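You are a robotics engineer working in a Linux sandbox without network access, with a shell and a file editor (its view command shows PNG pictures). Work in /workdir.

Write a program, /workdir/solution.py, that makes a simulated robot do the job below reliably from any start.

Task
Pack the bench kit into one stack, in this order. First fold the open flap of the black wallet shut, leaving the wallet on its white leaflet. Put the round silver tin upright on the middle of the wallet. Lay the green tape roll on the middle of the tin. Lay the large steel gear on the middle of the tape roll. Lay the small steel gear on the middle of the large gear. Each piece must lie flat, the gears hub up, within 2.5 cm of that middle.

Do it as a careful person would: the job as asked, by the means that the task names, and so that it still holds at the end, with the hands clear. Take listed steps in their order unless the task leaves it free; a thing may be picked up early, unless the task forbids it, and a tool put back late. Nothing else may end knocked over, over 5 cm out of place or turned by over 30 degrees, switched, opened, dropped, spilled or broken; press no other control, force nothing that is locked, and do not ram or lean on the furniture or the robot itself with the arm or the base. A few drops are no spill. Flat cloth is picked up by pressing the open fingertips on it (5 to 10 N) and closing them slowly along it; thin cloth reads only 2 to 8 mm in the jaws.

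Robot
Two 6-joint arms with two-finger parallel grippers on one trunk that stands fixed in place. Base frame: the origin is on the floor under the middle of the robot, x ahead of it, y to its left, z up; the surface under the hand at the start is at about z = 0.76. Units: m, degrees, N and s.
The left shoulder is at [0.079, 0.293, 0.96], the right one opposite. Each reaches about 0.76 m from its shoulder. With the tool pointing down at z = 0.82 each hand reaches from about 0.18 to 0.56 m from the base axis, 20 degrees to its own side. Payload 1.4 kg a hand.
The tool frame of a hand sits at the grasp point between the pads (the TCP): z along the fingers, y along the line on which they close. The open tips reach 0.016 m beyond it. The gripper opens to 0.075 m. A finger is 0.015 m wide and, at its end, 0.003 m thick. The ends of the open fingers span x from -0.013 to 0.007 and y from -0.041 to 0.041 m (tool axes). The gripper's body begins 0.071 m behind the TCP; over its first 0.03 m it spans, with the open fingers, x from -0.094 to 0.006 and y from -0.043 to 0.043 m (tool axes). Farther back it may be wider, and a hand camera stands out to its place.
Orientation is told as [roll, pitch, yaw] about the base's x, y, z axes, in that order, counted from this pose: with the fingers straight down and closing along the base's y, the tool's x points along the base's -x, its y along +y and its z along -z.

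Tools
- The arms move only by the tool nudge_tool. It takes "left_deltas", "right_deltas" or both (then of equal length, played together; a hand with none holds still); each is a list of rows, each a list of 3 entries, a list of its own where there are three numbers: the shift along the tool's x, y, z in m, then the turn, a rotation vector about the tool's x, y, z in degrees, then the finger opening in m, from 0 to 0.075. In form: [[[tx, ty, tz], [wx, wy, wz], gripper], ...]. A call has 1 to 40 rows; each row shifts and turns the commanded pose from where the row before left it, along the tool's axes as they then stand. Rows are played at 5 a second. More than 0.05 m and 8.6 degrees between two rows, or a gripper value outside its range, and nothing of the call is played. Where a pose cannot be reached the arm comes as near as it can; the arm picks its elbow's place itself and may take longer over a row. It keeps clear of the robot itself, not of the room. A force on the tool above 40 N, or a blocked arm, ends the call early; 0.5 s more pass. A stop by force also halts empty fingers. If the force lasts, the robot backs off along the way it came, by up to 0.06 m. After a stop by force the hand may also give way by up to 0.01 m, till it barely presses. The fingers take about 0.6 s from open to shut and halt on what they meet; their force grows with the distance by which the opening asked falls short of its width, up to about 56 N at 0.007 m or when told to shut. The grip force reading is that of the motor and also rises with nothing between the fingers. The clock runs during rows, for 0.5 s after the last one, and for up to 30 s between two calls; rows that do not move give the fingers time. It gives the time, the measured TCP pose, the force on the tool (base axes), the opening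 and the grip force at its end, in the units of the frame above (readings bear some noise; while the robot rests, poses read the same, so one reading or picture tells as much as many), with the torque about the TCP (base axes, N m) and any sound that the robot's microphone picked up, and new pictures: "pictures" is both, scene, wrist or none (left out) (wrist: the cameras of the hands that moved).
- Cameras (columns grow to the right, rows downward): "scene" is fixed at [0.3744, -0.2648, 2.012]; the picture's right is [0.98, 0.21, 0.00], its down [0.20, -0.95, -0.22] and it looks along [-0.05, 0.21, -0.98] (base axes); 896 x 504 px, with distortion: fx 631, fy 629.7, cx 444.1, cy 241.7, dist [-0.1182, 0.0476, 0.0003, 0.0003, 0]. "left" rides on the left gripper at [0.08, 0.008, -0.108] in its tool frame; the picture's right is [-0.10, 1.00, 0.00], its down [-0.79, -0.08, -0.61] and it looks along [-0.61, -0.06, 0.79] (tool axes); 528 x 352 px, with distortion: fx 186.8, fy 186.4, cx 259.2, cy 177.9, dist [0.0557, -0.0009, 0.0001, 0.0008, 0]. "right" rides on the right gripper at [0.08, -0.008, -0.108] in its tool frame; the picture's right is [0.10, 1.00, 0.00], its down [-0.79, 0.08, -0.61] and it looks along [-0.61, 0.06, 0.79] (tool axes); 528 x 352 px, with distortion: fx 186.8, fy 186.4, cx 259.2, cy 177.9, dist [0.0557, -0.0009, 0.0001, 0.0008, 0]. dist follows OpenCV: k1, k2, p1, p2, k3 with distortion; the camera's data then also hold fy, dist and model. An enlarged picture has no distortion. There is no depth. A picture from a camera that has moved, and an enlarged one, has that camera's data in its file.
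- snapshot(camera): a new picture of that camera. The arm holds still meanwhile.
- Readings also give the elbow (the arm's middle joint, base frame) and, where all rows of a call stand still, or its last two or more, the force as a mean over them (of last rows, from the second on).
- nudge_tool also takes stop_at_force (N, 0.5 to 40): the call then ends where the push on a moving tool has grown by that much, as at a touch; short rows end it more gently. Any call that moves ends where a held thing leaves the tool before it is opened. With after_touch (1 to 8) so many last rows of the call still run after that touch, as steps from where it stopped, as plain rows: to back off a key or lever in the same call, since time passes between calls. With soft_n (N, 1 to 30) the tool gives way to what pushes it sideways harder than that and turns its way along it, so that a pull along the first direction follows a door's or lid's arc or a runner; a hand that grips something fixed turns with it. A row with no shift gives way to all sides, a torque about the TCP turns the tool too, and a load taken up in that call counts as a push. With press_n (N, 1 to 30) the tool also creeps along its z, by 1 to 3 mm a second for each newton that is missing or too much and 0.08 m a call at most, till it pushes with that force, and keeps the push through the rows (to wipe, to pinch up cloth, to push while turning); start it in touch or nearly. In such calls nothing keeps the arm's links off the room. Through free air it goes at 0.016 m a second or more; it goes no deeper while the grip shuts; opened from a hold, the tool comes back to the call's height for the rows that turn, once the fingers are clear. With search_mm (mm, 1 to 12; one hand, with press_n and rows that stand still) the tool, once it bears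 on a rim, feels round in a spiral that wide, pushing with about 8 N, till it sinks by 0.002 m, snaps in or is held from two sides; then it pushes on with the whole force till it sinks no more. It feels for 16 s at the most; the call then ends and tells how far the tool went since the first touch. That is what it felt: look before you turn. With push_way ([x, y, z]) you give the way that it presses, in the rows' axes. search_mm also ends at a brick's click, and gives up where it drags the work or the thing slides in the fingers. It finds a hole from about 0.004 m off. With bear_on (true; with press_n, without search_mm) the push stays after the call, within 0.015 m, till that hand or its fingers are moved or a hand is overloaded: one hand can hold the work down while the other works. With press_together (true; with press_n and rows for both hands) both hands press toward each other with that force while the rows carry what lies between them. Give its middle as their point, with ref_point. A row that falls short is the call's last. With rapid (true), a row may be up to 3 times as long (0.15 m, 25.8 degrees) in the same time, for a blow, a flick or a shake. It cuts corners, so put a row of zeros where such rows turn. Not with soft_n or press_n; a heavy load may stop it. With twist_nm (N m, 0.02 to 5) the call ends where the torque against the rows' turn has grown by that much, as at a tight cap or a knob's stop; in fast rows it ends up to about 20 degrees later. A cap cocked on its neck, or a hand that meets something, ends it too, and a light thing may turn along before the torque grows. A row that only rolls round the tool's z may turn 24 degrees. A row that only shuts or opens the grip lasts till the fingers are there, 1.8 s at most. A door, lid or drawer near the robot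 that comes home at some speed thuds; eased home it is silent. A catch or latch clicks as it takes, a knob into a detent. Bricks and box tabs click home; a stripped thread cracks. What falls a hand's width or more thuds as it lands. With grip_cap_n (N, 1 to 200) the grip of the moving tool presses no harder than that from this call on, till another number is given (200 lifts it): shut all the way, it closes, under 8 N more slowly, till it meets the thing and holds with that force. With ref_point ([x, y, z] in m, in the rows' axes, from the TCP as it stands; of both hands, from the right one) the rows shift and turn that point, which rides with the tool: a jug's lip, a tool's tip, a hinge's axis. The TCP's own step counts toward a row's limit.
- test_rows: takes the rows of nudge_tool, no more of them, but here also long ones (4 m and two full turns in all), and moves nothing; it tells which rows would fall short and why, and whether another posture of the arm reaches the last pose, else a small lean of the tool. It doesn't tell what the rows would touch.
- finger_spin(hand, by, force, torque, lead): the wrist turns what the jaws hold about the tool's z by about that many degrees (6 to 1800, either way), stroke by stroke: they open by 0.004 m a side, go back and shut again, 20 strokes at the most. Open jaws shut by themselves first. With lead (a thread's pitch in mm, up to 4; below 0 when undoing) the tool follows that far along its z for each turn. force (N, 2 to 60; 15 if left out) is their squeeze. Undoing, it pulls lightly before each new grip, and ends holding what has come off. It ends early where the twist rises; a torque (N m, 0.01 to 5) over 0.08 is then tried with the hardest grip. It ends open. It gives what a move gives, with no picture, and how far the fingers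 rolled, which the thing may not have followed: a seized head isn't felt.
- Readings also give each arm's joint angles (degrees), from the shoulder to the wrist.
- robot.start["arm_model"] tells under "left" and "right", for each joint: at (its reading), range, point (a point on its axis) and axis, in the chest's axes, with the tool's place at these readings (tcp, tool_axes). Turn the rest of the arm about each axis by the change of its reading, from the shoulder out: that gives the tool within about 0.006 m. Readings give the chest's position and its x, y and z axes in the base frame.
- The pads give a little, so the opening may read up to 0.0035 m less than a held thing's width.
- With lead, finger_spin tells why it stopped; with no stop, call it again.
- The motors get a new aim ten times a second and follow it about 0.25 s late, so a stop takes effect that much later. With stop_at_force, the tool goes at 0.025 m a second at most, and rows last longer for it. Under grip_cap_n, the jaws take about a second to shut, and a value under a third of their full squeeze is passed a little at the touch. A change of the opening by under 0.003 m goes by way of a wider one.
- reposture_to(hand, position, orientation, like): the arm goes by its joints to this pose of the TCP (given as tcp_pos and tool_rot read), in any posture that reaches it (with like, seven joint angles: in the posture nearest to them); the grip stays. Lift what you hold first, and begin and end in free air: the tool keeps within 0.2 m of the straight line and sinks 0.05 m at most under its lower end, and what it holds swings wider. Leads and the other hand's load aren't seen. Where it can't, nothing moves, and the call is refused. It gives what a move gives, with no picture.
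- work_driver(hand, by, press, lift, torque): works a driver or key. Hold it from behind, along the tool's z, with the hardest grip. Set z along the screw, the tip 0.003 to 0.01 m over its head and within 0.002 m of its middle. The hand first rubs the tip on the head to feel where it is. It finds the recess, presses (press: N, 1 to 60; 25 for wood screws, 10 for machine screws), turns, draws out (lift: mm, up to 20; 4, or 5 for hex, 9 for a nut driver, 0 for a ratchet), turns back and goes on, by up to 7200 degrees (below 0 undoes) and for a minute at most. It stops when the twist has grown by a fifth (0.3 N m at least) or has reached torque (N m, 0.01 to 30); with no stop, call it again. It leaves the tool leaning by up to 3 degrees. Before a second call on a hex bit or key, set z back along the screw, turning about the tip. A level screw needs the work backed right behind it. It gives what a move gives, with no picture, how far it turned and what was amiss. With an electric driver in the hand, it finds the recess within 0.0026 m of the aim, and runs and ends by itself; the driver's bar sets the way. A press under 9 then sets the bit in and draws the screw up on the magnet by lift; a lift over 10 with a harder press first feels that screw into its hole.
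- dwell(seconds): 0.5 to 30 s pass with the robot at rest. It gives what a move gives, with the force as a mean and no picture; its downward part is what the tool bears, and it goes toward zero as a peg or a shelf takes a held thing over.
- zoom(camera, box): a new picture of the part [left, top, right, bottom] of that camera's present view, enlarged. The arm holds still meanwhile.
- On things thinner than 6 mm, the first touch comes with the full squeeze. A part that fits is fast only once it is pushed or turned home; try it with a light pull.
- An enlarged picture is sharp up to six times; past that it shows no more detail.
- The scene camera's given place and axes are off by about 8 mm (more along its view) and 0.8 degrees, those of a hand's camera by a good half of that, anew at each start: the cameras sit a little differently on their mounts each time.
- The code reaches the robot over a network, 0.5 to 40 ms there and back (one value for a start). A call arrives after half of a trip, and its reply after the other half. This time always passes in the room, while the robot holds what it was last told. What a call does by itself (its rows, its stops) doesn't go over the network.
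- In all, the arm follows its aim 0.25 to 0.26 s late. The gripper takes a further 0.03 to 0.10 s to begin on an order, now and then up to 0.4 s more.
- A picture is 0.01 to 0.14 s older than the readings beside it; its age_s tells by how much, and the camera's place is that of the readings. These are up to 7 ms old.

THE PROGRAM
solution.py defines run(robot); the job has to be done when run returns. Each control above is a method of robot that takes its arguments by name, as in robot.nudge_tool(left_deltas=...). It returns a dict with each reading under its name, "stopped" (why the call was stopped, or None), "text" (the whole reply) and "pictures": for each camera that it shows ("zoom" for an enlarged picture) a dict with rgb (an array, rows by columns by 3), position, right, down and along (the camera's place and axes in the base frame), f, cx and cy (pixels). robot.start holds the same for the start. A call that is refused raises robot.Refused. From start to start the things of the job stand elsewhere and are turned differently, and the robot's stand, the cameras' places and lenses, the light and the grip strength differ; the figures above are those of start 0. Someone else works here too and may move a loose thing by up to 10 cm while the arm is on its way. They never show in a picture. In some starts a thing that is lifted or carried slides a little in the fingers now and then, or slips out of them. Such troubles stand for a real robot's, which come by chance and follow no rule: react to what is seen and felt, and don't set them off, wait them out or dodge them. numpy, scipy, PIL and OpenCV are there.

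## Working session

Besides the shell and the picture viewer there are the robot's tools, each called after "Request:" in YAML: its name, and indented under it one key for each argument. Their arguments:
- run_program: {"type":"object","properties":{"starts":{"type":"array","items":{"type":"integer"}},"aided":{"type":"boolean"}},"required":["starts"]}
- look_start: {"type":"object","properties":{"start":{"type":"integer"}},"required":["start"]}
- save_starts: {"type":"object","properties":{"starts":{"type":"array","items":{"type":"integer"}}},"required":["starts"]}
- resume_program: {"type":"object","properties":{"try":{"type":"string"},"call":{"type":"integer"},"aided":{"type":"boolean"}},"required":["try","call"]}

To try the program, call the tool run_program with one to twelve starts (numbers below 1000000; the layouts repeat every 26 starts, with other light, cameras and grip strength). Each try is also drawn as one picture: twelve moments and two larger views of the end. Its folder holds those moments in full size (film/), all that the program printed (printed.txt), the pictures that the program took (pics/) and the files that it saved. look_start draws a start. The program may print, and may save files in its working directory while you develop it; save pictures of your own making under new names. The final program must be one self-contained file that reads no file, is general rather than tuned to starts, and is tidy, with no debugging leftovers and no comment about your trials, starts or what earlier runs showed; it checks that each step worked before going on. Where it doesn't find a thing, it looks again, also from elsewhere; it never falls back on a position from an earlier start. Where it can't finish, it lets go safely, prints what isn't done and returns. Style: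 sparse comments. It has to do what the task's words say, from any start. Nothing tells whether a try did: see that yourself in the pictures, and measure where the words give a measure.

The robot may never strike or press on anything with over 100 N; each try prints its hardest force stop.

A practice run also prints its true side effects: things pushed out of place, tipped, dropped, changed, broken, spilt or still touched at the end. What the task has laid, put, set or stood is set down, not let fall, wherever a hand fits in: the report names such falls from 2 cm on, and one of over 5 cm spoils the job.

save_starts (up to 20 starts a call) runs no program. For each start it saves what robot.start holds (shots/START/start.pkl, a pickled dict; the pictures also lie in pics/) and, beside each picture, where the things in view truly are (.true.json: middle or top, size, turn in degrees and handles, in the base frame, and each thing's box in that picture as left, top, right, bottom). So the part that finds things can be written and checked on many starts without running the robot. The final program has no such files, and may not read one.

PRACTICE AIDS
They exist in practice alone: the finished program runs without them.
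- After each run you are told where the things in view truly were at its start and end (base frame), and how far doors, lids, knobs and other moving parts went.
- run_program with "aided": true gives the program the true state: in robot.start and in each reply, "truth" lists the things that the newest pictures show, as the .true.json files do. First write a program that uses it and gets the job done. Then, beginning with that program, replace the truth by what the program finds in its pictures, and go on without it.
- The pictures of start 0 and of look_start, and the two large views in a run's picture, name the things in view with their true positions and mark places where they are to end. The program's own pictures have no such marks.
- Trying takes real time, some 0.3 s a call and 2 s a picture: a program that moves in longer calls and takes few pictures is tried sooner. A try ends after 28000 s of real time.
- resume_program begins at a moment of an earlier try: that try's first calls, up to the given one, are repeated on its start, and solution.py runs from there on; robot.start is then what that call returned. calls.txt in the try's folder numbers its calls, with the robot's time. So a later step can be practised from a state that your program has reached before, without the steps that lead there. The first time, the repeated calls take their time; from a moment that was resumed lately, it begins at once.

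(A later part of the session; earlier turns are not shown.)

Request:
run_program:
  starts: [145,114,157,110,150,163,164,165,166,167,168,169]

```text
start 145: the program ran to its end; ended at 488 s after 303 calls; force stops 0; side effects: none; picture: runs/051_start145/film.png
truly, at the start (base frame, m): wallet flap middle [0.628, 0.097, 0.791], turned to 150.6 degrees (shut 0.0, open 175.0); grease tin middle [0.48, 0.2, 0.773], turned -90.0 degrees; wallet middle [0.602, -0.004, 0.767], turned 76.0 degrees; insulating tape middle [0.39, -0.2, 0.769], turned -79.0 degrees; grease tin lid middle [0.48, 0.2, 0.784], turned -90.0 degrees; large spur gear middle [0.514, -0.227, 0.768], turned 116.0 degrees; small spur gear middle [0.429, 0.008, 0.768], turned -84.0 degrees; parts leaflet middle [0.587, -0.003, 0.762], its own corners [[0.636, -0.1, 0.76], [0.641, -0.09, 0.76], [0.493, -0.042, 0.764], [0.488, -0.051, 0.76]], 52% lying open; motor lead middle [0.617, 0.256, 0.766]; pinion middle [0.643, 0.221, 0.79], turned to -0.0 degrees (shut 0.0, open 360.0); five-way motor plug middle [0.612, 0.284, 0.764], turned -13.0 degrees; brass-pinion round stepper motor middle [0.642, 0.222, 0.771], turned -146.0 degrees; hollow-ended pulley middle [0.638, 0.299, 0.79], turned to 0.0 degrees (shut 0.0, open 360.0); ferrite-lead round stepper motor middle [0.64, 0.299, 0.77], turned -91.0 degrees; tester power key middle [0.614, -0.2, 0.814], slid to -0.0 (shut 0.0, open 0.002); pinion middle [0.692, 0.209, 0.784], turned to -0.0 degrees (shut 0.0, open 360.0)
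truly, at the end (base frame, m): wallet flap middle [0.603, -0.008, 0.775], turned to -0.0 degrees (shut 0.0, open 175.0); wallet middle [0.603, -0.008, 0.765], turned 77.0 degrees; insulating tape middle [0.602, -0.013, 0.817], turned -68.0 degrees; grease tin lid middle [0.599, -0.012, 0.803], turned -106.0 degrees; large spur gear middle [0.6, -0.016, 0.834], turned 135.0 degrees; small spur gear middle [0.598, -0.017, 0.85], turned -97.0 degrees; measuring jug middle [0.44, -0.48, 0.858], turned -90.0 degrees
truly, parts that move: wallet flap turns from 0 (shut) to 175 (open) degrees: 150.6 at the start, -0 to 152.4 on the way, -0 at the end; pinion turns from 0 (shut) to 360 (open) degrees: -0 at the start, -0 to -0 on the way, -0 at the end; hollow-ended pulley turns from 0 (shut) to 360 (open) degrees: 0 at the start, 0 to 0 on the way, 0 at the end; tester power key slides from 0 (shut) to 2 (open) mm: -0 at the start, -0 to -0 on the way, -0 at the end; pinion turns from 0 (shut) to 360 (open) degrees: -0 at the start, -0 to -0 on the way, -0 at the end; end-stop lever turns from 0 (shut) to 8 (open) degrees: -0 at the start, -0 to -0 on the way, -0 at the end; tester speed dial turns from 0 (shut) to 120 (open) degrees: 0 at the start, 0 to 0 on the way, 0 at the end; tester run key slides from 0 (shut) to 2 (open) mm: -0 at the start, -0 to -0 on the way, -0 at the end

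start 114: the program ran to its end; ended at 481 s after 300 calls; force stops 0; side effects: none; picture: runs/051_start114/film.png
truly, at the start (base frame, m): wallet flap middle [0.442, -0.062, 0.791], turned to 150.0 degrees (shut 0.0, open 175.0); grease tin middle [0.43, 0.15, 0.773], turned -90.0 degrees; wallet middle [0.543, -0.04, 0.767], turned -168.0 degrees; insulating tape middle [0.306, -0.289, 0.769], turned -149.0 degrees; grease tin lid middle [0.43, 0.15, 0.784], turned -90.0 degrees; large spur gear middle [0.445, -0.148, 0.768], turned 169.0 degrees; small spur gear middle [0.399, 0.063, 0.768], turned 25.0 degrees; motor lead middle [0.567, 0.206, 0.766]; pinion middle [0.593, 0.171, 0.79], turned to -0.0 degrees (shut 0.0, open 360.0); five-way motor plug middle [0.562, 0.234, 0.764], turned -13.0 degrees; brass-pinion round stepper motor middle [0.592, 0.173, 0.771], turned -146.0 degrees; hollow-ended pulley middle [0.588, 0.249, 0.79], turned to 0.0 degrees (shut 0.0, open 360.0); parts leaflet middle [0.549, -0.054, 0.762], its own corners [[0.615, 0.033, 0.76], [0.603, 0.033, 0.761], [0.626, -0.12, 0.765], [0.636, -0.122, 0.76]], 52% lying open; ferrite-lead round stepper motor middle [0.59, 0.249, 0.77], turned -91.0 degrees; tester power key middle [0.564, -0.25, 0.814], slid to -0.0 (shut 0.0, open 0.002); end-stop lead middle [0.647, 0.163, 0.782]
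truly, at the end (base frame, m): wallet flap middle [0.563, -0.039, 0.775], turned to -0.0 degrees (shut 0.0, open 175.0); grease tin middle [0.563, -0.038, 0.792], turned -116.0 degrees; wallet middle [0.563, -0.039, 0.765], turned -172.0 degrees; insulating tape middle [0.564, -0.038, 0.817], turned -79.0 degrees; grease tin lid middle [0.563, -0.038, 0.803], turned -116.0 degrees; large spur gear middle [0.563, -0.04, 0.834], turned 173.0 degrees; small spur gear middle [0.562, -0.04, 0.85], turned 3.0 degrees; measuring jug middle [0.39, -0.53, 0.858], turned -90.0 degrees
truly, parts that move: wallet flap turns from 0 (shut) to 175 (open) degrees: 150 at the start, -0 to 150 on the way, -0 at the end; pinion turns from 0 (shut) to 360 (open) degrees: -0 at the start, -0 to -0 on the way, -0 at the end; hollow-ended pulley turns from 0 (shut) to 360 (open) degrees: 0 at the start, 0 to 0 on the way, 0 at the end; tester power key slides from 0 (shut) to 2 (open) mm: -0 at the start, -0 to -0 on the way, -0 at the end; tester speed dial turns from 0 (shut) to 120 (open) degrees: 0 at the start, 0 to 0 on the way, 0 at the end; tester run key slides from 0 (shut) to 2 (open) mm: -0 at the start, -0 to -0 on the way, -0 at the end; tester ohm key slides from 0 (shut) to 2 (open) mm: -0 at the start, -0 to -0 on the way, -0 at the end; tester direction knob turns from 0 (shut) to 60 (open) degrees: 0 at the start, 0 to 0 on the way, 0 at the end

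start 157: the program ran to its end; ended at 627 s after 391 calls; force stops 0; side effects: none; picture: runs/051_start157/film.png
truly, at the start (base frame, m): wallet flap middle [0.674, -0.088, 0.791], turned to 150.3 degrees (shut 0.0, open 175.0); grease tin middle [0.53, 0.15, 0.773], turned -90.0 degrees; wallet middle [0.659, 0.015, 0.767], turned -82.0 degrees; insulating tape middle [0.453, -0.033, 0.769], turned 153.0 degrees; grease tin lid middle [0.53, 0.15, 0.784], turned -90.0 degrees; large spur gear middle [0.569, -0.21, 0.768], turned -129.0 degrees; small spur gear middle [0.451, 0.182, 0.768], turned 157.0 degrees; tester power key middle [0.664, -0.25, 0.814], slid to -0.0 (shut 0.0, open 0.002); tester run key middle [0.664, -0.281, 0.814], slid to -0.0 (shut 0.0, open 0.002); tester ohm key middle [0.664, -0.312, 0.814], slid to -0.0 (shut 0.0, open 0.002); tester speed dial middle [0.695, -0.26, 0.821], turned to 0.0 degrees (shut 0.0, open 120.0); measuring jug middle [0.49, -0.53, 0.858], turned -90.0 degrees; tester direction knob middle [0.695, -0.308, 0.821], turned to 0.0 degrees (shut 0.0, open 60.0); stepper tester middle [0.7, -0.23, 0.786], turned -90.0 degrees; parts leaflet middle [0.674, 0.02, 0.762], its own corners [[0.591, 0.092, 0.76], [0.591, 0.08, 0.761], [0.744, 0.091, 0.772], [0.747, 0.102, 0.76]], 52% lying open
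truly, at the end (base frame, m): wallet flap middle [0.662, 0.027, 0.775], turned to -0.0 degrees (shut 0.0, open 175.0); grease tin middle [0.662, 0.035, 0.792], turned -98.0 degrees; wallet middle [0.662, 0.027, 0.765], turned -99.0 degrees; insulating tape middle [0.665, 0.034, 0.817], turned 170.0 degrees; grease tin lid middle [0.662, 0.035, 0.803], turned -98.0 degrees; large spur gear middle [0.662, 0.035, 0.834], turned -136.0 degrees; small spur gear middle [0.659, 0.034, 0.85], turned -147.0 degrees; measuring jug middle [0.49, -0.53, 0.858], turned -90.0 degrees
truly, parts that move: wallet flap turns from 0 (shut) to 175 (open) degrees: 150.3 at the start, -0 to 151.7 on the way, -0 at the end; tester power key slides from 0 (shut) to 2 (open) mm: -0 at the start, -0 to -0 on the way, -0 at the end; tester run key slides from 0 (shut) to 2 (open) mm: -0 at the start, -0 to -0 on the way, -0 at the end; tester ohm key slides from 0 (shut) to 2 (open) mm: -0 at the start, -0 to -0 on the way, -0 at the end; tester speed dial turns from 0 (shut) to 120 (open) degrees: 0 at the start, 0 to 0 on the way, 0 at the end; tester direction knob turns from 0 (shut) to 60 (open) degrees: 0 at the start, 0 to 0 on the way, 0 at the end; end-stop lever turns from 0 (shut) to 8 (open) degrees: -0 at the start, -0 to -0 on the way, -0 at the end; pinion turns from 0 (shut) to 360 (open) degrees: -0 at the start, -0 to -0 on the way, -0 at the end

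start 110: the program ran to its end; ended at 497 s after 351 calls; force stops 0; side effects: none; picture: runs/051_start110/film.png
truly, at the start (base frame, m): wallet flap middle [0.475, 0.541, 0.791], turned to 150.0 degrees (shut 0.0, open 175.0); grease tin middle [0.269, 0.481, 0.773], turned -45.0 degrees; wallet middle [0.437, 0.444, 0.767], turned 69.0 degrees; insulating tape middle [0.574, 0.136, 0.769], turned 38.0 degrees; grease tin lid middle [0.269, 0.481, 0.784], turned -45.0 degrees; large spur gear middle [0.488, 0.167, 0.768], turned 68.0 degrees; small spur gear middle [0.305, 0.249, 0.768], turned -149.0 degrees; hollow-ended pulley middle [0.311, 0.663, 0.79], turned to 0.0 degrees (shut 0.0, open 360.0); five-way motor plug middle [0.302, 0.633, 0.764], turned 32.0 degrees; motor lead middle [0.326, 0.617, 0.766]; ferrite-lead round stepper motor middle [0.312, 0.664, 0.77], turned -46.0 degrees; brushed motor middle [0.215, 0.737, 0.779], turned 136.0 degrees; pinion middle [0.369, 0.611, 0.79], turned to -0.0 degrees (shut 0.0, open 360.0); brass-pinion round stepper motor middle [0.368, 0.612, 0.771], turned -101.0 degrees; motor lead middle [0.329, 0.69, 0.771]; phase wire middle [0.168, 0.776, 0.767]
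truly, at the end (base frame, m): wallet flap middle [0.441, 0.426, 0.775], turned to -0.0 degrees (shut 0.0, open 175.0); grease tin middle [0.437, 0.42, 0.792], turned -86.0 degrees; wallet middle [0.441, 0.426, 0.765], turned 70.0 degrees; insulating tape middle [0.436, 0.419, 0.817], turned 73.0 degrees; grease tin lid middle [0.437, 0.42, 0.803], turned -86.0 degrees; large spur gear middle [0.438, 0.418, 0.834], turned 103.0 degrees; small spur gear middle [0.436, 0.417, 0.85], turned -164.0 degrees; hollow-ended pulley middle [0.311, 0.663, 0.79], turned to 0.0 degrees (shut 0.0, open 360.0); brushed motor middle [0.215, 0.737, 0.779], turned 136.0 degrees; five-way motor plug middle [0.302, 0.633, 0.764], turned 32.0 degrees; ferrite-lead round stepper motor middle [0.312, 0.664, 0.77], turned -46.0 degrees; motor lead middle [0.326, 0.617, 0.766]; pinion middle [0.369, 0.611, 0.79], turned to -0.0 degrees (shut 0.0, open 360.0); phase wire middle [0.168, 0.776, 0.767]; motor lead middle [0.329, 0.69, 0.771]; phase wire middle [0.164, 0.779, 0.766]
truly, parts that move: wallet flap turns from 0 (shut) to 175 (open) degrees: 150 at the start, -0 to 150 on the way, -0 at the end; hollow-ended pulley turns from 0 (shut) to 360 (open) degrees: 0 at the start, 0 to 0 on the way, 0 at the end; pinion turns from 0 (shut) to 360 (open) degrees: -0 at the start, -0 to -0 on the way, -0 at the end; pinion turns from 0 (shut) to 360 (open) degrees: -0 at the start, -0 to -0 on the way, -0 at the end; pinion turns from 0 (shut) to 360 (open) degrees: -0 at the start, -0 to -0 on the way, -0 at the end; pinion turns from 0 (shut) to 360 (open) degrees: -0 at the start, -0 to -0 on the way, -0 at the end; switch lever turns from 0 (shut) to 8 (open) degrees: -0 at the start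, -0 to -0 on the way, -0 at the end; end-stop lever turns from 0 (shut) to 8 (open) degrees: -0 at the start, -0 to -0 on the way, -0 at the end

start 150: the program ran to its end; ended at 461 s after 294 calls; force stops 0; side effects: none; picture: runs/051_start150/film.png
truly, at the start (base frame, m): wallet flap middle [0.705, -0.002, 0.792], turned to 149.7 degrees (shut 0.0, open 175.0); grease tin middle [0.48, 0.2, 0.773], turned -90.0 degrees; wallet middle [0.61, 0.039, 0.767], turned -23.0 degrees; insulating tape middle [0.384, -0.125, 0.769], turned -99.0 degrees; grease tin lid middle [0.48, 0.2, 0.784], turned -90.0 degrees; large spur gear middle [0.534, -0.227, 0.768], turned -117.0 degrees; small spur gear middle [0.458, -0.028, 0.768], turned 103.0 degrees; tester power key middle [0.614, -0.2, 0.814], slid to -0.0 (shut 0.0, open 0.002); tester run key middle [0.614, -0.231, 0.814], slid to -0.0 (shut 0.0, open 0.002); parts leaflet middle [0.613, 0.054, 0.762], its own corners [[0.509, 0.021, 0.76], [0.519, 0.015, 0.761], [0.59, 0.153, 0.763], [0.581, 0.159, 0.76]], 52% lying open; tester ohm key middle [0.614, -0.262, 0.814], slid to -0.0 (shut 0.0, open 0.002); tester speed dial middle [0.645, -0.21, 0.821], turned to 0.0 degrees (shut 0.0, open 120.0); measuring jug middle [0.44, -0.48, 0.858], turned -90.0 degrees; pinion middle [0.643, 0.221, 0.79], turned to -0.0 degrees (shut 0.0, open 360.0); motor lead middle [0.617, 0.256, 0.766]; tester direction knob middle [0.645, -0.258, 0.821], turned to 0.0 degrees (shut 0.0, open 60.0)
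truly, at the end (base frame, m): wallet flap middle [0.62, 0.029, 0.775], turned to -0.0 degrees (shut 0.0, open 175.0); grease tin middle [0.607, 0.033, 0.793], turned -118.0 degrees; wallet middle [0.62, 0.029, 0.766], turned -22.0 degrees; insulating tape middle [0.609, 0.033, 0.817], turned -70.0 degrees; grease tin lid middle [0.607, 0.033, 0.804], turned -118.0 degrees; large spur gear middle [0.606, 0.031, 0.834], turned -93.0 degrees; small spur gear middle [0.603, 0.033, 0.85], turned 94.0 degrees; measuring jug middle [0.44, -0.48, 0.858], turned -90.0 degrees
truly, parts that move: wallet flap turns from 0 (shut) to 175 (open) degrees: 149.7 at the start, -0 to 150 on the way, -0 at the end; tester power key slides from 0 (shut) to 2 (open) mm: -0 at the start, -0 to -0 on the way, -0 at the end; tester run key slides from 0 (shut) to 2 (open) mm: -0 at the start, -0 to -0 on the way, -0 at the end; tester ohm key slides from 0 (shut) to 2 (open) mm: -0 at the start, -0 to -0 on the way, -0 at the end; tester speed dial turns from 0 (shut) to 120 (open) degrees: 0 at the start, 0 to 0 on the way, 0 at the end; pinion turns from 0 (shut) to 360 (open) degrees: -0 at the start, -0 to -0 on the way, -0 at the end; tester direction knob turns from 0 (shut) to 60 (open) degrees: 0 at the start, 0 to 0 on the way, 0 at the end; end-stop lever turns from 0 (shut) to 8 (open) degrees: -0 at the start, -0 to -0 on the way, -0 at the end

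start 163: the program ran to its end; ended at 432 s after 276 calls; force stops 0; side effects: none; picture: runs/051_start163/film.png
truly, at the start (base frame, m): wallet flap middle [0.645, 0.066, 0.79], turned to 150.7 degrees (shut 0.0, open 175.0); grease tin middle [0.48, 0.15, 0.773], turned -90.0 degrees; wallet middle [0.597, -0.026, 0.767], turned 62.0 degrees; insulating tape middle [0.477, -0.109, 0.769], turned -11.0 degrees; grease tin lid middle [0.48, 0.15, 0.784], turned -90.0 degrees; large spur gear middle [0.499, -0.194, 0.768], turned -104.0 degrees; small spur gear middle [0.457, 0.06, 0.768], turned 61.0 degrees; motor lead middle [0.617, 0.206, 0.766]; five-way motor plug middle [0.612, 0.234, 0.764], turned -13.0 degrees; pinion middle [0.643, 0.171, 0.79], turned to -0.0 degrees (shut 0.0, open 360.0); hollow-ended pulley middle [0.638, 0.249, 0.79], turned to 0.0 degrees (shut 0.0, open 360.0); brass-pinion round stepper motor middle [0.642, 0.172, 0.771], turned -146.0 degrees; ferrite-lead round stepper motor middle [0.64, 0.249, 0.77], turned -91.0 degrees; parts leaflet middle [0.582, -0.022, 0.762], its own corners [[0.607, -0.128, 0.76], [0.615, -0.118, 0.761], [0.482, -0.038, 0.763], [0.475, -0.045, 0.76]], 52% lying open; tester power key middle [0.614, -0.25, 0.814], slid to -0.0 (shut 0.0, open 0.002); motor lead middle [0.671, 0.255, 0.771]
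truly, at the end (base frame, m): wallet flap middle [0.605, -0.027, 0.775], turned to -0.0 degrees (shut 0.0, open 175.0); insulating tape middle [0.603, -0.038, 0.817], turned -10.0 degrees; grease tin lid middle [0.598, -0.036, 0.803], turned -105.0 degrees; large spur gear middle [0.6, -0.038, 0.834], turned -107.0 degrees; small spur gear middle [0.6, -0.041, 0.85], turned 42.0 degrees; measuring jug middle [0.44, -0.53, 0.858], turned -90.0 degrees
truly, parts that move: wallet flap turns from 0 (shut) to 175 (open) degrees: 150.7 at the start, -0 to 152.7 on the way, -0 at the end; pinion turns from 0 (shut) to 360 (open) degrees: -0 at the start, -0 to -0 on the way, -0 at the end; hollow-ended pulley turns from 0 (shut) to 360 (open) degrees: 0 at the start, 0 to 0 on the way, 0 at the end; tester power key slides from 0 (shut) to 2 (open) mm: -0 at the start, -0 to -0 on the way, -0 at the end; pinion turns from 0 (shut) to 360 (open) degrees: -0 at the start, -0 to -0 on the way, -0 at the end; pinion turns from 0 (shut) to 360 (open) degrees: -0 at the start, -0 to -0 on the way, -0 at the end; tester speed dial turns from 0 (shut) to 120 (open) degrees: 0 at the start, 0 to 0 on the way, 0 at the end; tester run key slides from 0 (shut) to 2 (open) mm: -0 at the start, -0 to -0 on the way, -0 at the end

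start 164: the program ran to its end; ended at 477 s after 306 calls; force stops 0; side effects: none; picture: runs/051_start164/film.png
truly, at the start (base frame, m): wallet flap middle [0.493, -0.191, 0.792], turned to 148.6 degrees (shut 0.0, open 175.0); grease tin middle [0.43, 0.15, 0.773], turned -90.0 degrees; wallet middle [0.478, -0.089, 0.768], turned -81.0 degrees; insulating tape middle [0.362, -0.217, 0.769], turned -112.0 degrees; grease tin lid middle [0.43, 0.15, 0.784], turned -90.0 degrees; large spur gear middle [0.366, -0.126, 0.768], turned 54.0 degrees; small spur gear middle [0.351, 0.078, 0.768], turned -46.0 degrees; tester power key middle [0.564, -0.25, 0.814], slid to -0.0 (shut 0.0, open 0.002); tester run key middle [0.564, -0.281, 0.814], slid to -0.0 (shut 0.0, open 0.002); tester ohm key middle [0.564, -0.312, 0.814], slid to -0.0 (shut 0.0, open 0.002); measuring jug middle [0.39, -0.53, 0.858], turned -90.0 degrees; tester speed dial middle [0.595, -0.26, 0.821], turned to 0.0 degrees (shut 0.0, open 120.0); tester direction knob middle [0.595, -0.308, 0.821], turned to 0.0 degrees (shut 0.0, open 60.0); parts leaflet middle [0.493, -0.084, 0.762], its own corners [[0.411, -0.013, 0.76], [0.41, -0.025, 0.764], [0.564, -0.012, 0.762], [0.567, -0.002, 0.76]], 52% lying open; stepper tester middle [0.6, -0.23, 0.786], turned -90.0 degrees; ultrasonic bath timer knob middle [0.545, -0.524, 0.792], turned to 0.0 degrees (shut 0.0, open 270.0)
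truly, at the end (base frame, m): wallet flap middle [0.477, -0.069, 0.775], turned to -0.0 degrees (shut 0.0, open 175.0); wallet middle [0.477, -0.069, 0.765], turned -83.0 degrees; insulating tape middle [0.475, -0.062, 0.817], turned -90.0 degrees; grease tin lid middle [0.473, -0.062, 0.803], turned -112.0 degrees; large spur gear middle [0.477, -0.062, 0.834], turned 53.0 degrees; small spur gear middle [0.477, -0.064, 0.85], turned -54.0 degrees; measuring jug middle [0.39, -0.53, 0.858], turned -90.0 degrees; ultrasonic bath timer knob middle [0.545, -0.524, 0.792], turned to 0.0 degrees (shut 0.0, open 270.0); rubber stamp middle [0.57, 0.68, 0.794], turned -90.0 degrees
truly, parts that move: wallet flap turns from 0 (shut) to 175 (open) degrees: 148.6 at the start, -0 to 150.1 on the way, -0 at the end; tester power key slides from 0 (shut) to 2 (open) mm: -0 at the start, -0 to -0 on the way, -0 at the end; tester run key slides from 0 (shut) to 2 (open) mm: -0 at the start, -0 to -0 on the way, -0 at the end; tester ohm key slides from 0 (shut) to 2 (open) mm: -0 at the start, -0 to -0 on the way, -0 at the end; tester speed dial turns from 0 (shut) to 120 (open) degrees: 0 at the start, 0 to 0 on the way, 0 at the end; tester direction knob turns from 0 (shut) to 60 (open) degrees: 0 at the start, 0 to 0 on the way, 0 at the end; ultrasonic bath timer knob turns from 0 (shut) to 270 (open) degrees: 0 at the start, 0 to 0 on the way, 0 at the end; pinion turns from 0 (shut) to 360 (open) degrees: -0 at the start, -0 to -0 on the way, -0 at the end

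start 165: the program ran to its end; ended at 464 s after 297 calls; force stops 0; side effects: none; picture: runs/051_start165/film.png
truly, at the start (base frame, m): wallet flap middle [0.655, -0.16, 0.813], turned to 125.6 degrees (shut 0.0, open 175.0); grease tin middle [0.48, 0.1, 0.773], turned -90.0 degrees; wallet middle [0.627, -0.075, 0.766], turned -71.0 degrees; insulating tape middle [0.419, -0.073, 0.769], turned 20.0 degrees; grease tin lid middle [0.48, 0.1, 0.784], turned -90.0 degrees; large spur gear middle [0.504, -0.22, 0.768], turned -103.0 degrees; small spur gear middle [0.329, -0.01, 0.768], turned -76.0 degrees; motor lead middle [0.617, 0.156, 0.766]; five-way motor plug middle [0.612, 0.184, 0.764], turned -13.0 degrees; tester power key middle [0.614, -0.3, 0.814], slid to -0.0 (shut 0.0, open 0.002); brass-pinion round stepper motor middle [0.642, 0.122, 0.771], turned -146.0 degrees; tester run key middle [0.614, -0.331, 0.814], slid to -0.0 (shut 0.0, open 0.002); hollow-ended pulley middle [0.638, 0.199, 0.79], turned to 0.0 degrees (shut 0.0, open 360.0); ferrite-lead round stepper motor middle [0.64, 0.199, 0.77], turned -91.0 degrees; tester ohm key middle [0.614, -0.362, 0.814], slid to -0.0 (shut 0.0, open 0.002); tester speed dial middle [0.645, -0.31, 0.821], turned to 0.0 degrees (shut 0.0, open 120.0)
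truly, at the end (base frame, m): wallet flap middle [0.633, -0.063, 0.775], turned to -0.0 degrees (shut 0.0, open 175.0); insulating tape middle [0.623, -0.071, 0.817], turned 8.0 degrees; grease tin lid middle [0.617, -0.072, 0.803], turned -79.0 degrees; large spur gear middle [0.625, -0.07, 0.834], turned -91.0 degrees; small spur gear middle [0.623, -0.073, 0.85], turned -101.0 degrees; measuring jug middle [0.44, -0.58, 0.858], turned -90.0 degrees; vice screw bar middle [0.225, 0.99, 0.806], turned to 0.0 degrees (shut 0.0, open 200.0); vice jaw middle [0.3, 0.99, 0.83], slid to 0.0 (shut 0.0, open 0.08)
truly, parts that move: wallet flap turns from 0 (shut) to 175 (open) degrees: 125.6 at the start, -0 to 128.1 on the way, -0 at the end; tester power key slides from 0 (shut) to 2 (open) mm: -0 at the start, -0 to -0 on the way, -0 at the end; tester run key slides from 0 (shut) to 2 (open) mm: -0 at the start, -0 to -0 on the way, -0 at the end; hollow-ended pulley turns from 0 (shut) to 360 (open) degrees: 0 at the start, 0 to 0 on the way, 0 at the end; tester ohm key slides from 0 (shut) to 2 (open) mm: -0 at the start, -0 to -0 on the way, -0 at the end; tester speed dial turns from 0 (shut) to 120 (open) degrees: 0 at the start, 0 to 0 on the way, 0 at the end; vice screw bar turns from 0 (shut) to 200 (open) degrees: 0 at the start, 0 to 0 on the way, 0 at the end; vice jaw slides from 0 (shut) to 80 (open) mm: 0 at the start, 0 to 0 on the way, 0 at the end

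start 166: the program ran to its end; ended at 494 s after 304 calls; force stops 0; side effects: none; picture: runs/051_start166/film.png
truly, at the start (base frame, m): wallet flap middle [0.442, -0.062, 0.791], turned to 150.0 degrees (shut 0.0, open 175.0); grease tin middle [0.43, 0.15, 0.773], turned -90.0 degrees; wallet middle [0.543, -0.04, 0.767], turned -168.0 degrees; insulating tape middle [0.306, -0.289, 0.769], turned -149.0 degrees; grease tin lid middle [0.43, 0.15, 0.784], turned -90.0 degrees; large spur gear middle [0.445, -0.148, 0.768], turned 169.0 degrees; small spur gear middle [0.399, 0.063, 0.768], turned 25.0 degrees; tester power key middle [0.564, -0.25, 0.814], slid to -0.0 (shut 0.0, open 0.002); tester run key middle [0.564, -0.281, 0.814], slid to -0.0 (shut 0.0, open 0.002); tester speed dial middle [0.595, -0.26, 0.821], turned to 0.0 degrees (shut 0.0, open 120.0); parts leaflet middle [0.549, -0.054, 0.762], its own corners [[0.615, 0.033, 0.76], [0.603, 0.033, 0.761], [0.626, -0.12, 0.765], [0.636, -0.122, 0.76]], 52% lying open; tester ohm key middle [0.564, -0.312, 0.814], slid to -0.0 (shut 0.0, open 0.002); tester direction knob middle [0.595, -0.308, 0.821], turned to 0.0 degrees (shut 0.0, open 60.0); stepper tester middle [0.6, -0.23, 0.786], turned -90.0 degrees; measuring jug middle [0.39, -0.53, 0.858], turned -90.0 degrees; pinion middle [0.593, 0.171, 0.79], turned to -0.0 degrees (shut 0.0, open 360.0)
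truly, at the end (base frame, m): wallet flap middle [0.562, -0.035, 0.775], turned to -0.0 degrees (shut 0.0, open 175.0); grease tin middle [0.564, -0.034, 0.792], turned -107.0 degrees; wallet middle [0.562, -0.035, 0.765], turned -167.0 degrees; insulating tape middle [0.565, -0.033, 0.817], turned -83.0 degrees; grease tin lid middle [0.564, -0.034, 0.803], turned -107.0 degrees; large spur gear middle [0.565, -0.033, 0.834], turned 172.0 degrees; small spur gear middle [0.565, -0.034, 0.85], turned 5.0 degrees; measuring jug middle [0.39, -0.53, 0.858], turned -90.0 degrees
truly, parts that move: wallet flap turns from 0 (shut) to 175 (open) degrees: 150 at the start, -0 to 150 on the way, -0 at the end; tester power key slides from 0 (shut) to 2 (open) mm: -0 at the start, -0 to -0 on the way, -0 at the end; tester run key slides from 0 (shut) to 2 (open) mm: -0 at the start, -0 to -0 on the way, -0 at the end; tester speed dial turns from 0 (shut) to 120 (open) degrees: 0 at the start, 0 to 0 on the way, 0 at the end; tester ohm key slides from 0 (shut) to 2 (open) mm: -0 at the start, -0 to -0 on the way, -0 at the end; tester direction knob turns from 0 (shut) to 60 (open) degrees: 0 at the start, 0 to 0 on the way, 0 at the end; pinion turns from 0 (shut) to 360 (open) degrees: -0 at the start, -0 to -0 on the way, -0 at the end; end-stop lever turns from 0 (shut) to 8 (open) degrees: -0 at the start, -0 to -0 on the way, -0 at the end

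start 167: the program ran to its end; ended at 442 s after 275 calls; force stops 0; side effects: none; picture: runs/051_start167/film.png
truly, at the start (base frame, m): wallet flap middle [0.578, 0.138, 0.792], turned to 149.2 degrees (shut 0.0, open 175.0); grease tin middle [0.48, 0.2, 0.773], turned -90.0 degrees; wallet middle [0.535, 0.044, 0.767], turned 66.0 degrees; insulating tape middle [0.397, -0.158, 0.769], turned -66.0 degrees; grease tin lid middle [0.48, 0.2, 0.784], turned -90.0 degrees; large spur gear middle [0.534, -0.279, 0.768], turned 7.0 degrees; small spur gear middle [0.349, -0.025, 0.768], turned -86.0 degrees; tester power key middle [0.614, -0.2, 0.814], slid to -0.0 (shut 0.0, open 0.002); tester run key middle [0.614, -0.231, 0.814], slid to -0.0 (shut 0.0, open 0.002); tester ohm key middle [0.614, -0.262, 0.814], slid to -0.0 (shut 0.0, open 0.002); tester speed dial middle [0.645, -0.21, 0.821], turned to 0.0 degrees (shut 0.0, open 120.0); tester direction knob middle [0.645, -0.258, 0.821], turned to 0.0 degrees (shut 0.0, open 60.0); measuring jug middle [0.44, -0.48, 0.858], turned -90.0 degrees; stepper tester middle [0.65, -0.18, 0.786], turned -90.0 degrees; parts leaflet middle [0.52, 0.048, 0.762], its own corners [[0.551, -0.057, 0.76], [0.557, -0.047, 0.761], [0.421, 0.026, 0.763], [0.414, 0.018, 0.76]], 52% lying open; brushed motor middle [0.624, 0.419, 0.779], turned 91.0 degrees
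truly, at the end (base frame, m): wallet flap middle [0.546, 0.044, 0.775], turned to -0.0 degrees (shut 0.0, open 175.0); grease tin middle [0.544, 0.034, 0.792], turned -105.0 degrees; wallet middle [0.546, 0.044, 0.765], turned 70.0 degrees; insulating tape middle [0.545, 0.032, 0.817], turned -42.0 degrees; grease tin lid middle [0.544, 0.034, 0.803], turned -105.0 degrees; large spur gear middle [0.542, 0.032, 0.834], turned 24.0 degrees; small spur gear middle [0.541, 0.031, 0.85], turned -84.0 degrees; measuring jug middle [0.44, -0.48, 0.858], turned -90.0 degrees
truly, parts that move: wallet flap turns from 0 (shut) to 175 (open) degrees: 149.2 at the start, -0 to 151.7 on the way, -0 at the end; tester power key slides from 0 (shut) to 2 (open) mm: -0 at the start, -0 to -0 on the way, -0 at the end; tester run key slides from 0 (shut) to 2 (open) mm: -0 at the start, -0 to -0 on the way, -0 at the end; tester ohm key slides from 0 (shut) to 2 (open) mm: -0 at the start, -0 to -0 on the way, -0 at the end; tester speed dial turns from 0 (shut) to 120 (open) degrees: 0 at the start, 0 to 0 on the way, 0 at the end; tester direction knob turns from 0 (shut) to 60 (open) degrees: 0 at the start, 0 to 0 on the way, 0 at the end; ultrasonic bath timer knob turns from 0 (shut) to 270 (open) degrees: 0 at the start, 0 to 0 on the way, 0 at the end; pinion turns from 0 (shut) to 360 (open) degrees: -0 at the start, -0 to -0 on the way, -0 at the end

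start 168: the program ran to its end; ended at 443 s after 274 calls; force stops 0; side effects: none; picture: runs/051_start168/film.png
truly, at the start (base frame, m): wallet flap middle [0.551, -0.061, 0.792], turned to 149.2 degrees (shut 0.0, open 175.0); grease tin middle [0.43, 0.2, 0.773], turned -90.0 degrees; wallet middle [0.476, 0.01, 0.767], turned -43.0 degrees; insulating tape middle [0.309, -0.055, 0.769], turned -5.0 degrees; grease tin lid middle [0.43, 0.2, 0.784], turned -90.0 degrees; large spur gear middle [0.49, -0.277, 0.768], turned -141.0 degrees; small spur gear middle [0.34, 0.207, 0.768], turned -162.0 degrees; parts leaflet middle [0.484, 0.023, 0.762], its own corners [[0.375, 0.028, 0.76], [0.382, 0.018, 0.761], [0.496, 0.124, 0.763], [0.49, 0.133, 0.76]], 52% lying open; tester power key middle [0.564, -0.2, 0.814], slid to -0.0 (shut 0.0, open 0.002); motor lead middle [0.567, 0.256, 0.766]; tester run key middle [0.564, -0.231, 0.814], slid to -0.0 (shut 0.0, open 0.002); five-way motor plug middle [0.562, 0.284, 0.764], turned -13.0 degrees; brass-pinion round stepper motor middle [0.592, 0.223, 0.771], turned -146.0 degrees; hollow-ended pulley middle [0.588, 0.299, 0.79], turned to 0.0 degrees (shut 0.0, open 360.0); tester ohm key middle [0.564, -0.262, 0.814], slid to -0.0 (shut 0.0, open 0.002); tester speed dial middle [0.595, -0.21, 0.821], turned to 0.0 degrees (shut 0.0, open 120.0)
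truly, at the end (base frame, m): wallet flap middle [0.461, 0.013, 0.775], turned to -0.0 degrees (shut 0.0, open 175.0); wallet middle [0.461, 0.013, 0.765], turned -55.0 degrees; insulating tape middle [0.457, 0.019, 0.817], turned 7.0 degrees; grease tin lid middle [0.459, 0.019, 0.803], turned -123.0 degrees; large spur gear middle [0.455, 0.019, 0.834], turned -104.0 degrees; small spur gear middle [0.454, 0.02, 0.85], turned -177.0 degrees; measuring jug middle [0.39, -0.48, 0.858], turned -90.0 degrees; ultrasonic bath timer knob middle [0.545, -0.474, 0.792], turned to 0.0 degrees (shut 0.0, open 270.0)
truly, parts that move: wallet flap turns from 0 (shut) to 175 (open) degrees: 149.2 at the start, -0 to 149.2 on the way, -0 at the end; tester power key slides from 0 (shut) to 2 (open) mm: -0 at the start, -0 to -0 on the way, -0 at the end; tester run key slides from 0 (shut) to 2 (open) mm: -0 at the start, -0 to -0 on the way, -0 at the end; hollow-ended pulley turns from 0 (shut) to 360 (open) degrees: 0 at the start, 0 to 0 on the way, 0 at the end; tester ohm key slides from 0 (shut) to 2 (open) mm: -0 at the start, -0 to -0 on the way, -0 at the end; tester speed dial turns from 0 (shut) to 120 (open) degrees: 0 at the start, 0 to 0 on the way, 0 at the end; ultrasonic bath power button slides from 0 (shut) to 2 (open) mm: -0 at the start, -0 to -0 on the way, -0 at the end; ultrasonic bath timer knob turns from 0 (shut) to 270 (open) degrees: 0 at the start, 0 to 0 on the way, 0 at the end

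start 169: the program ran to its end; ended at 465 s after 299 calls; force stops 0; side effects: none; picture: runs/051_start169/film.png
truly, at the start (base frame, m): wallet flap middle [0.545, 0.074, 0.791], turned to 150.2 degrees (shut 0.0, open 175.0); grease tin middle [0.43, 0.1, 0.773], turned -90.0 degrees; wallet middle [0.549, -0.03, 0.767], turned 92.0 degrees; insulating tape middle [0.497, -0.258, 0.769], turned -9.0 degrees; grease tin lid middle [0.43, 0.1, 0.784], turned -90.0 degrees; large spur gear middle [0.456, -0.368, 0.768], turned -77.0 degrees; small spur gear middle [0.434, -0.09, 0.768], turned 29.0 degrees; tester power key middle [0.564, -0.3, 0.814], slid to -0.0 (shut 0.0, open 0.002); tester run key middle [0.564, -0.331, 0.814], slid to -0.0 (shut 0.0, open 0.002); parts leaflet middle [0.534, -0.034, 0.762], its own corners [[0.609, -0.113, 0.76], [0.61, -0.101, 0.761], [0.455, -0.098, 0.763], [0.453, -0.108, 0.76]], 52% lying open; tester speed dial middle [0.595, -0.31, 0.821], turned to 0.0 degrees (shut 0.0, open 120.0); tester ohm key middle [0.564, -0.362, 0.814], slid to -0.0 (shut 0.0, open 0.002); tester direction knob middle [0.595, -0.358, 0.821], turned to 0.0 degrees (shut 0.0, open 60.0); stepper tester middle [0.6, -0.28, 0.786], turned -90.0 degrees; phase wire middle [0.567, 0.39, 0.765]; phase wire middle [0.567, 0.38, 0.767]
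truly, at the end (base frame, m): wallet flap middle [0.561, -0.032, 0.775], turned to -0.0 degrees (shut 0.0, open 175.0); wallet middle [0.561, -0.032, 0.765], turned 102.0 degrees; insulating tape middle [0.565, -0.034, 0.817], turned 12.0 degrees; grease tin lid middle [0.565, -0.036, 0.803], turned -115.0 degrees; large spur gear middle [0.563, -0.037, 0.834], turned -40.0 degrees; small spur gear middle [0.564, -0.039, 0.85], turned 28.0 degrees; measuring jug middle [0.39, -0.58, 0.858], turned -90.0 degrees; vice jaw middle [0.25, 0.99, 0.83], slid to 0.0 (shut 0.0, open 0.08); vice screw bar middle [0.175, 0.99, 0.806], turned to 0.0 degrees (shut 0.0, open 200.0); ultrasonic bath timer knob middle [0.545, -0.574, 0.792], turned to 0.0 degrees (shut 0.0, open 270.0)
truly, parts that move: wallet flap turns from 0 (shut) to 175 (open) degrees: 150.2 at the start, -0 to 152.7 on the way, -0 at the end; tester power key slides from 0 (shut) to 2 (open) mm: -0 at the start, -0 to -0 on the way, -0 at the end; tester run key slides from 0 (shut) to 2 (open) mm: -0 at the start, -0 to -0 on the way, -0 at the end; tester speed dial turns from 0 (shut) to 120 (open) degrees: 0 at the start, 0 to 0 on the way, 0 at the end; tester ohm key slides from 0 (shut) to 2 (open) mm: -0 at the start, -0 to -0 on the way, -0 at the end; tester direction knob turns from 0 (shut) to 60 (open) degrees: 0 at the start, 0 to 0 on the way, 0 at the end; vice jaw slides from 0 (shut) to 80 (open) mm: 0 at the start, 0 to 0 on the way, 0 at the end; ultrasonic bath timer knob turns from 0 (shut) to 270 (open) degrees: 0 at the start, 0 to 0 on the way, 0 at the end
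```

```bash
cd /workdir && ls && wc -l vis.py srch.py wal.py arm.py fold.py eyes.py task.py build.py
```

```text
__pycache__
a.txt
arm.py
b.txt
bench.pkl
build.py
built.py
dbg.py
dev.py
dev_solution.py
ends.py
exp
exp_solution.py
eyes.py
fits.pkl
fold.py
last.sh
lib0.py
m.png
m1.png
m2.png
mont.py
old
pics
plot.py
runs
shots
solution.py
srch.py
start0
summ.py
t_b2.py
t_bath.py
t_bench.py
t_body.py
t_brute.py
t_c.py
t_cal.py
t_cal2.py
t_chroma.py
t_crop.py
t_ctl.py
t_dim.py
t_fing.py
t_fing2.py
t_fit.py
t_gnd.py
t_gnd2.py
t_grip.py
t_grip_old.py
t_hand.py
t_jug.py
t_l1.py
t_l2.py
t_lag.py
t_lag2.py
t_lag3.py
t_lag4.py
t_lag5.py
t_lag6.py
t_lag7.py
t_marg.py
t_marg2.py
t_mk.py
t_near.py
t_near2.py
t_neg.py
t_one.py
t_pinch.py
t_pl.py
t_pl2.py
t_plan.py
t_q.py
t_reach.py
t_refit.py
t_refit2.py
t_reg.py
t_regw.py
t_ring.py
t_scale.py
t_slide.py
t_slide2.py
t_small.py
t_small2.py
t_srch.py
t_stk.py
t_tab.py
t_tall.py
t_trk.py
t_und.py
t_view.py
t_w4.py
t_w5.py
t_w6.py
t_w7.py
t_w8.py
t_w9.py
t_wal.py
t_wal2.py
t_wal3.py
t_walk.py
task.py
vis.py
wal.py
   394 vis.py
    49 srch.py
   158 wal.py
   410 arm.py
   221 fold.py
   253 eyes.py
   474 task.py
    37 build.py
  1996 total
```

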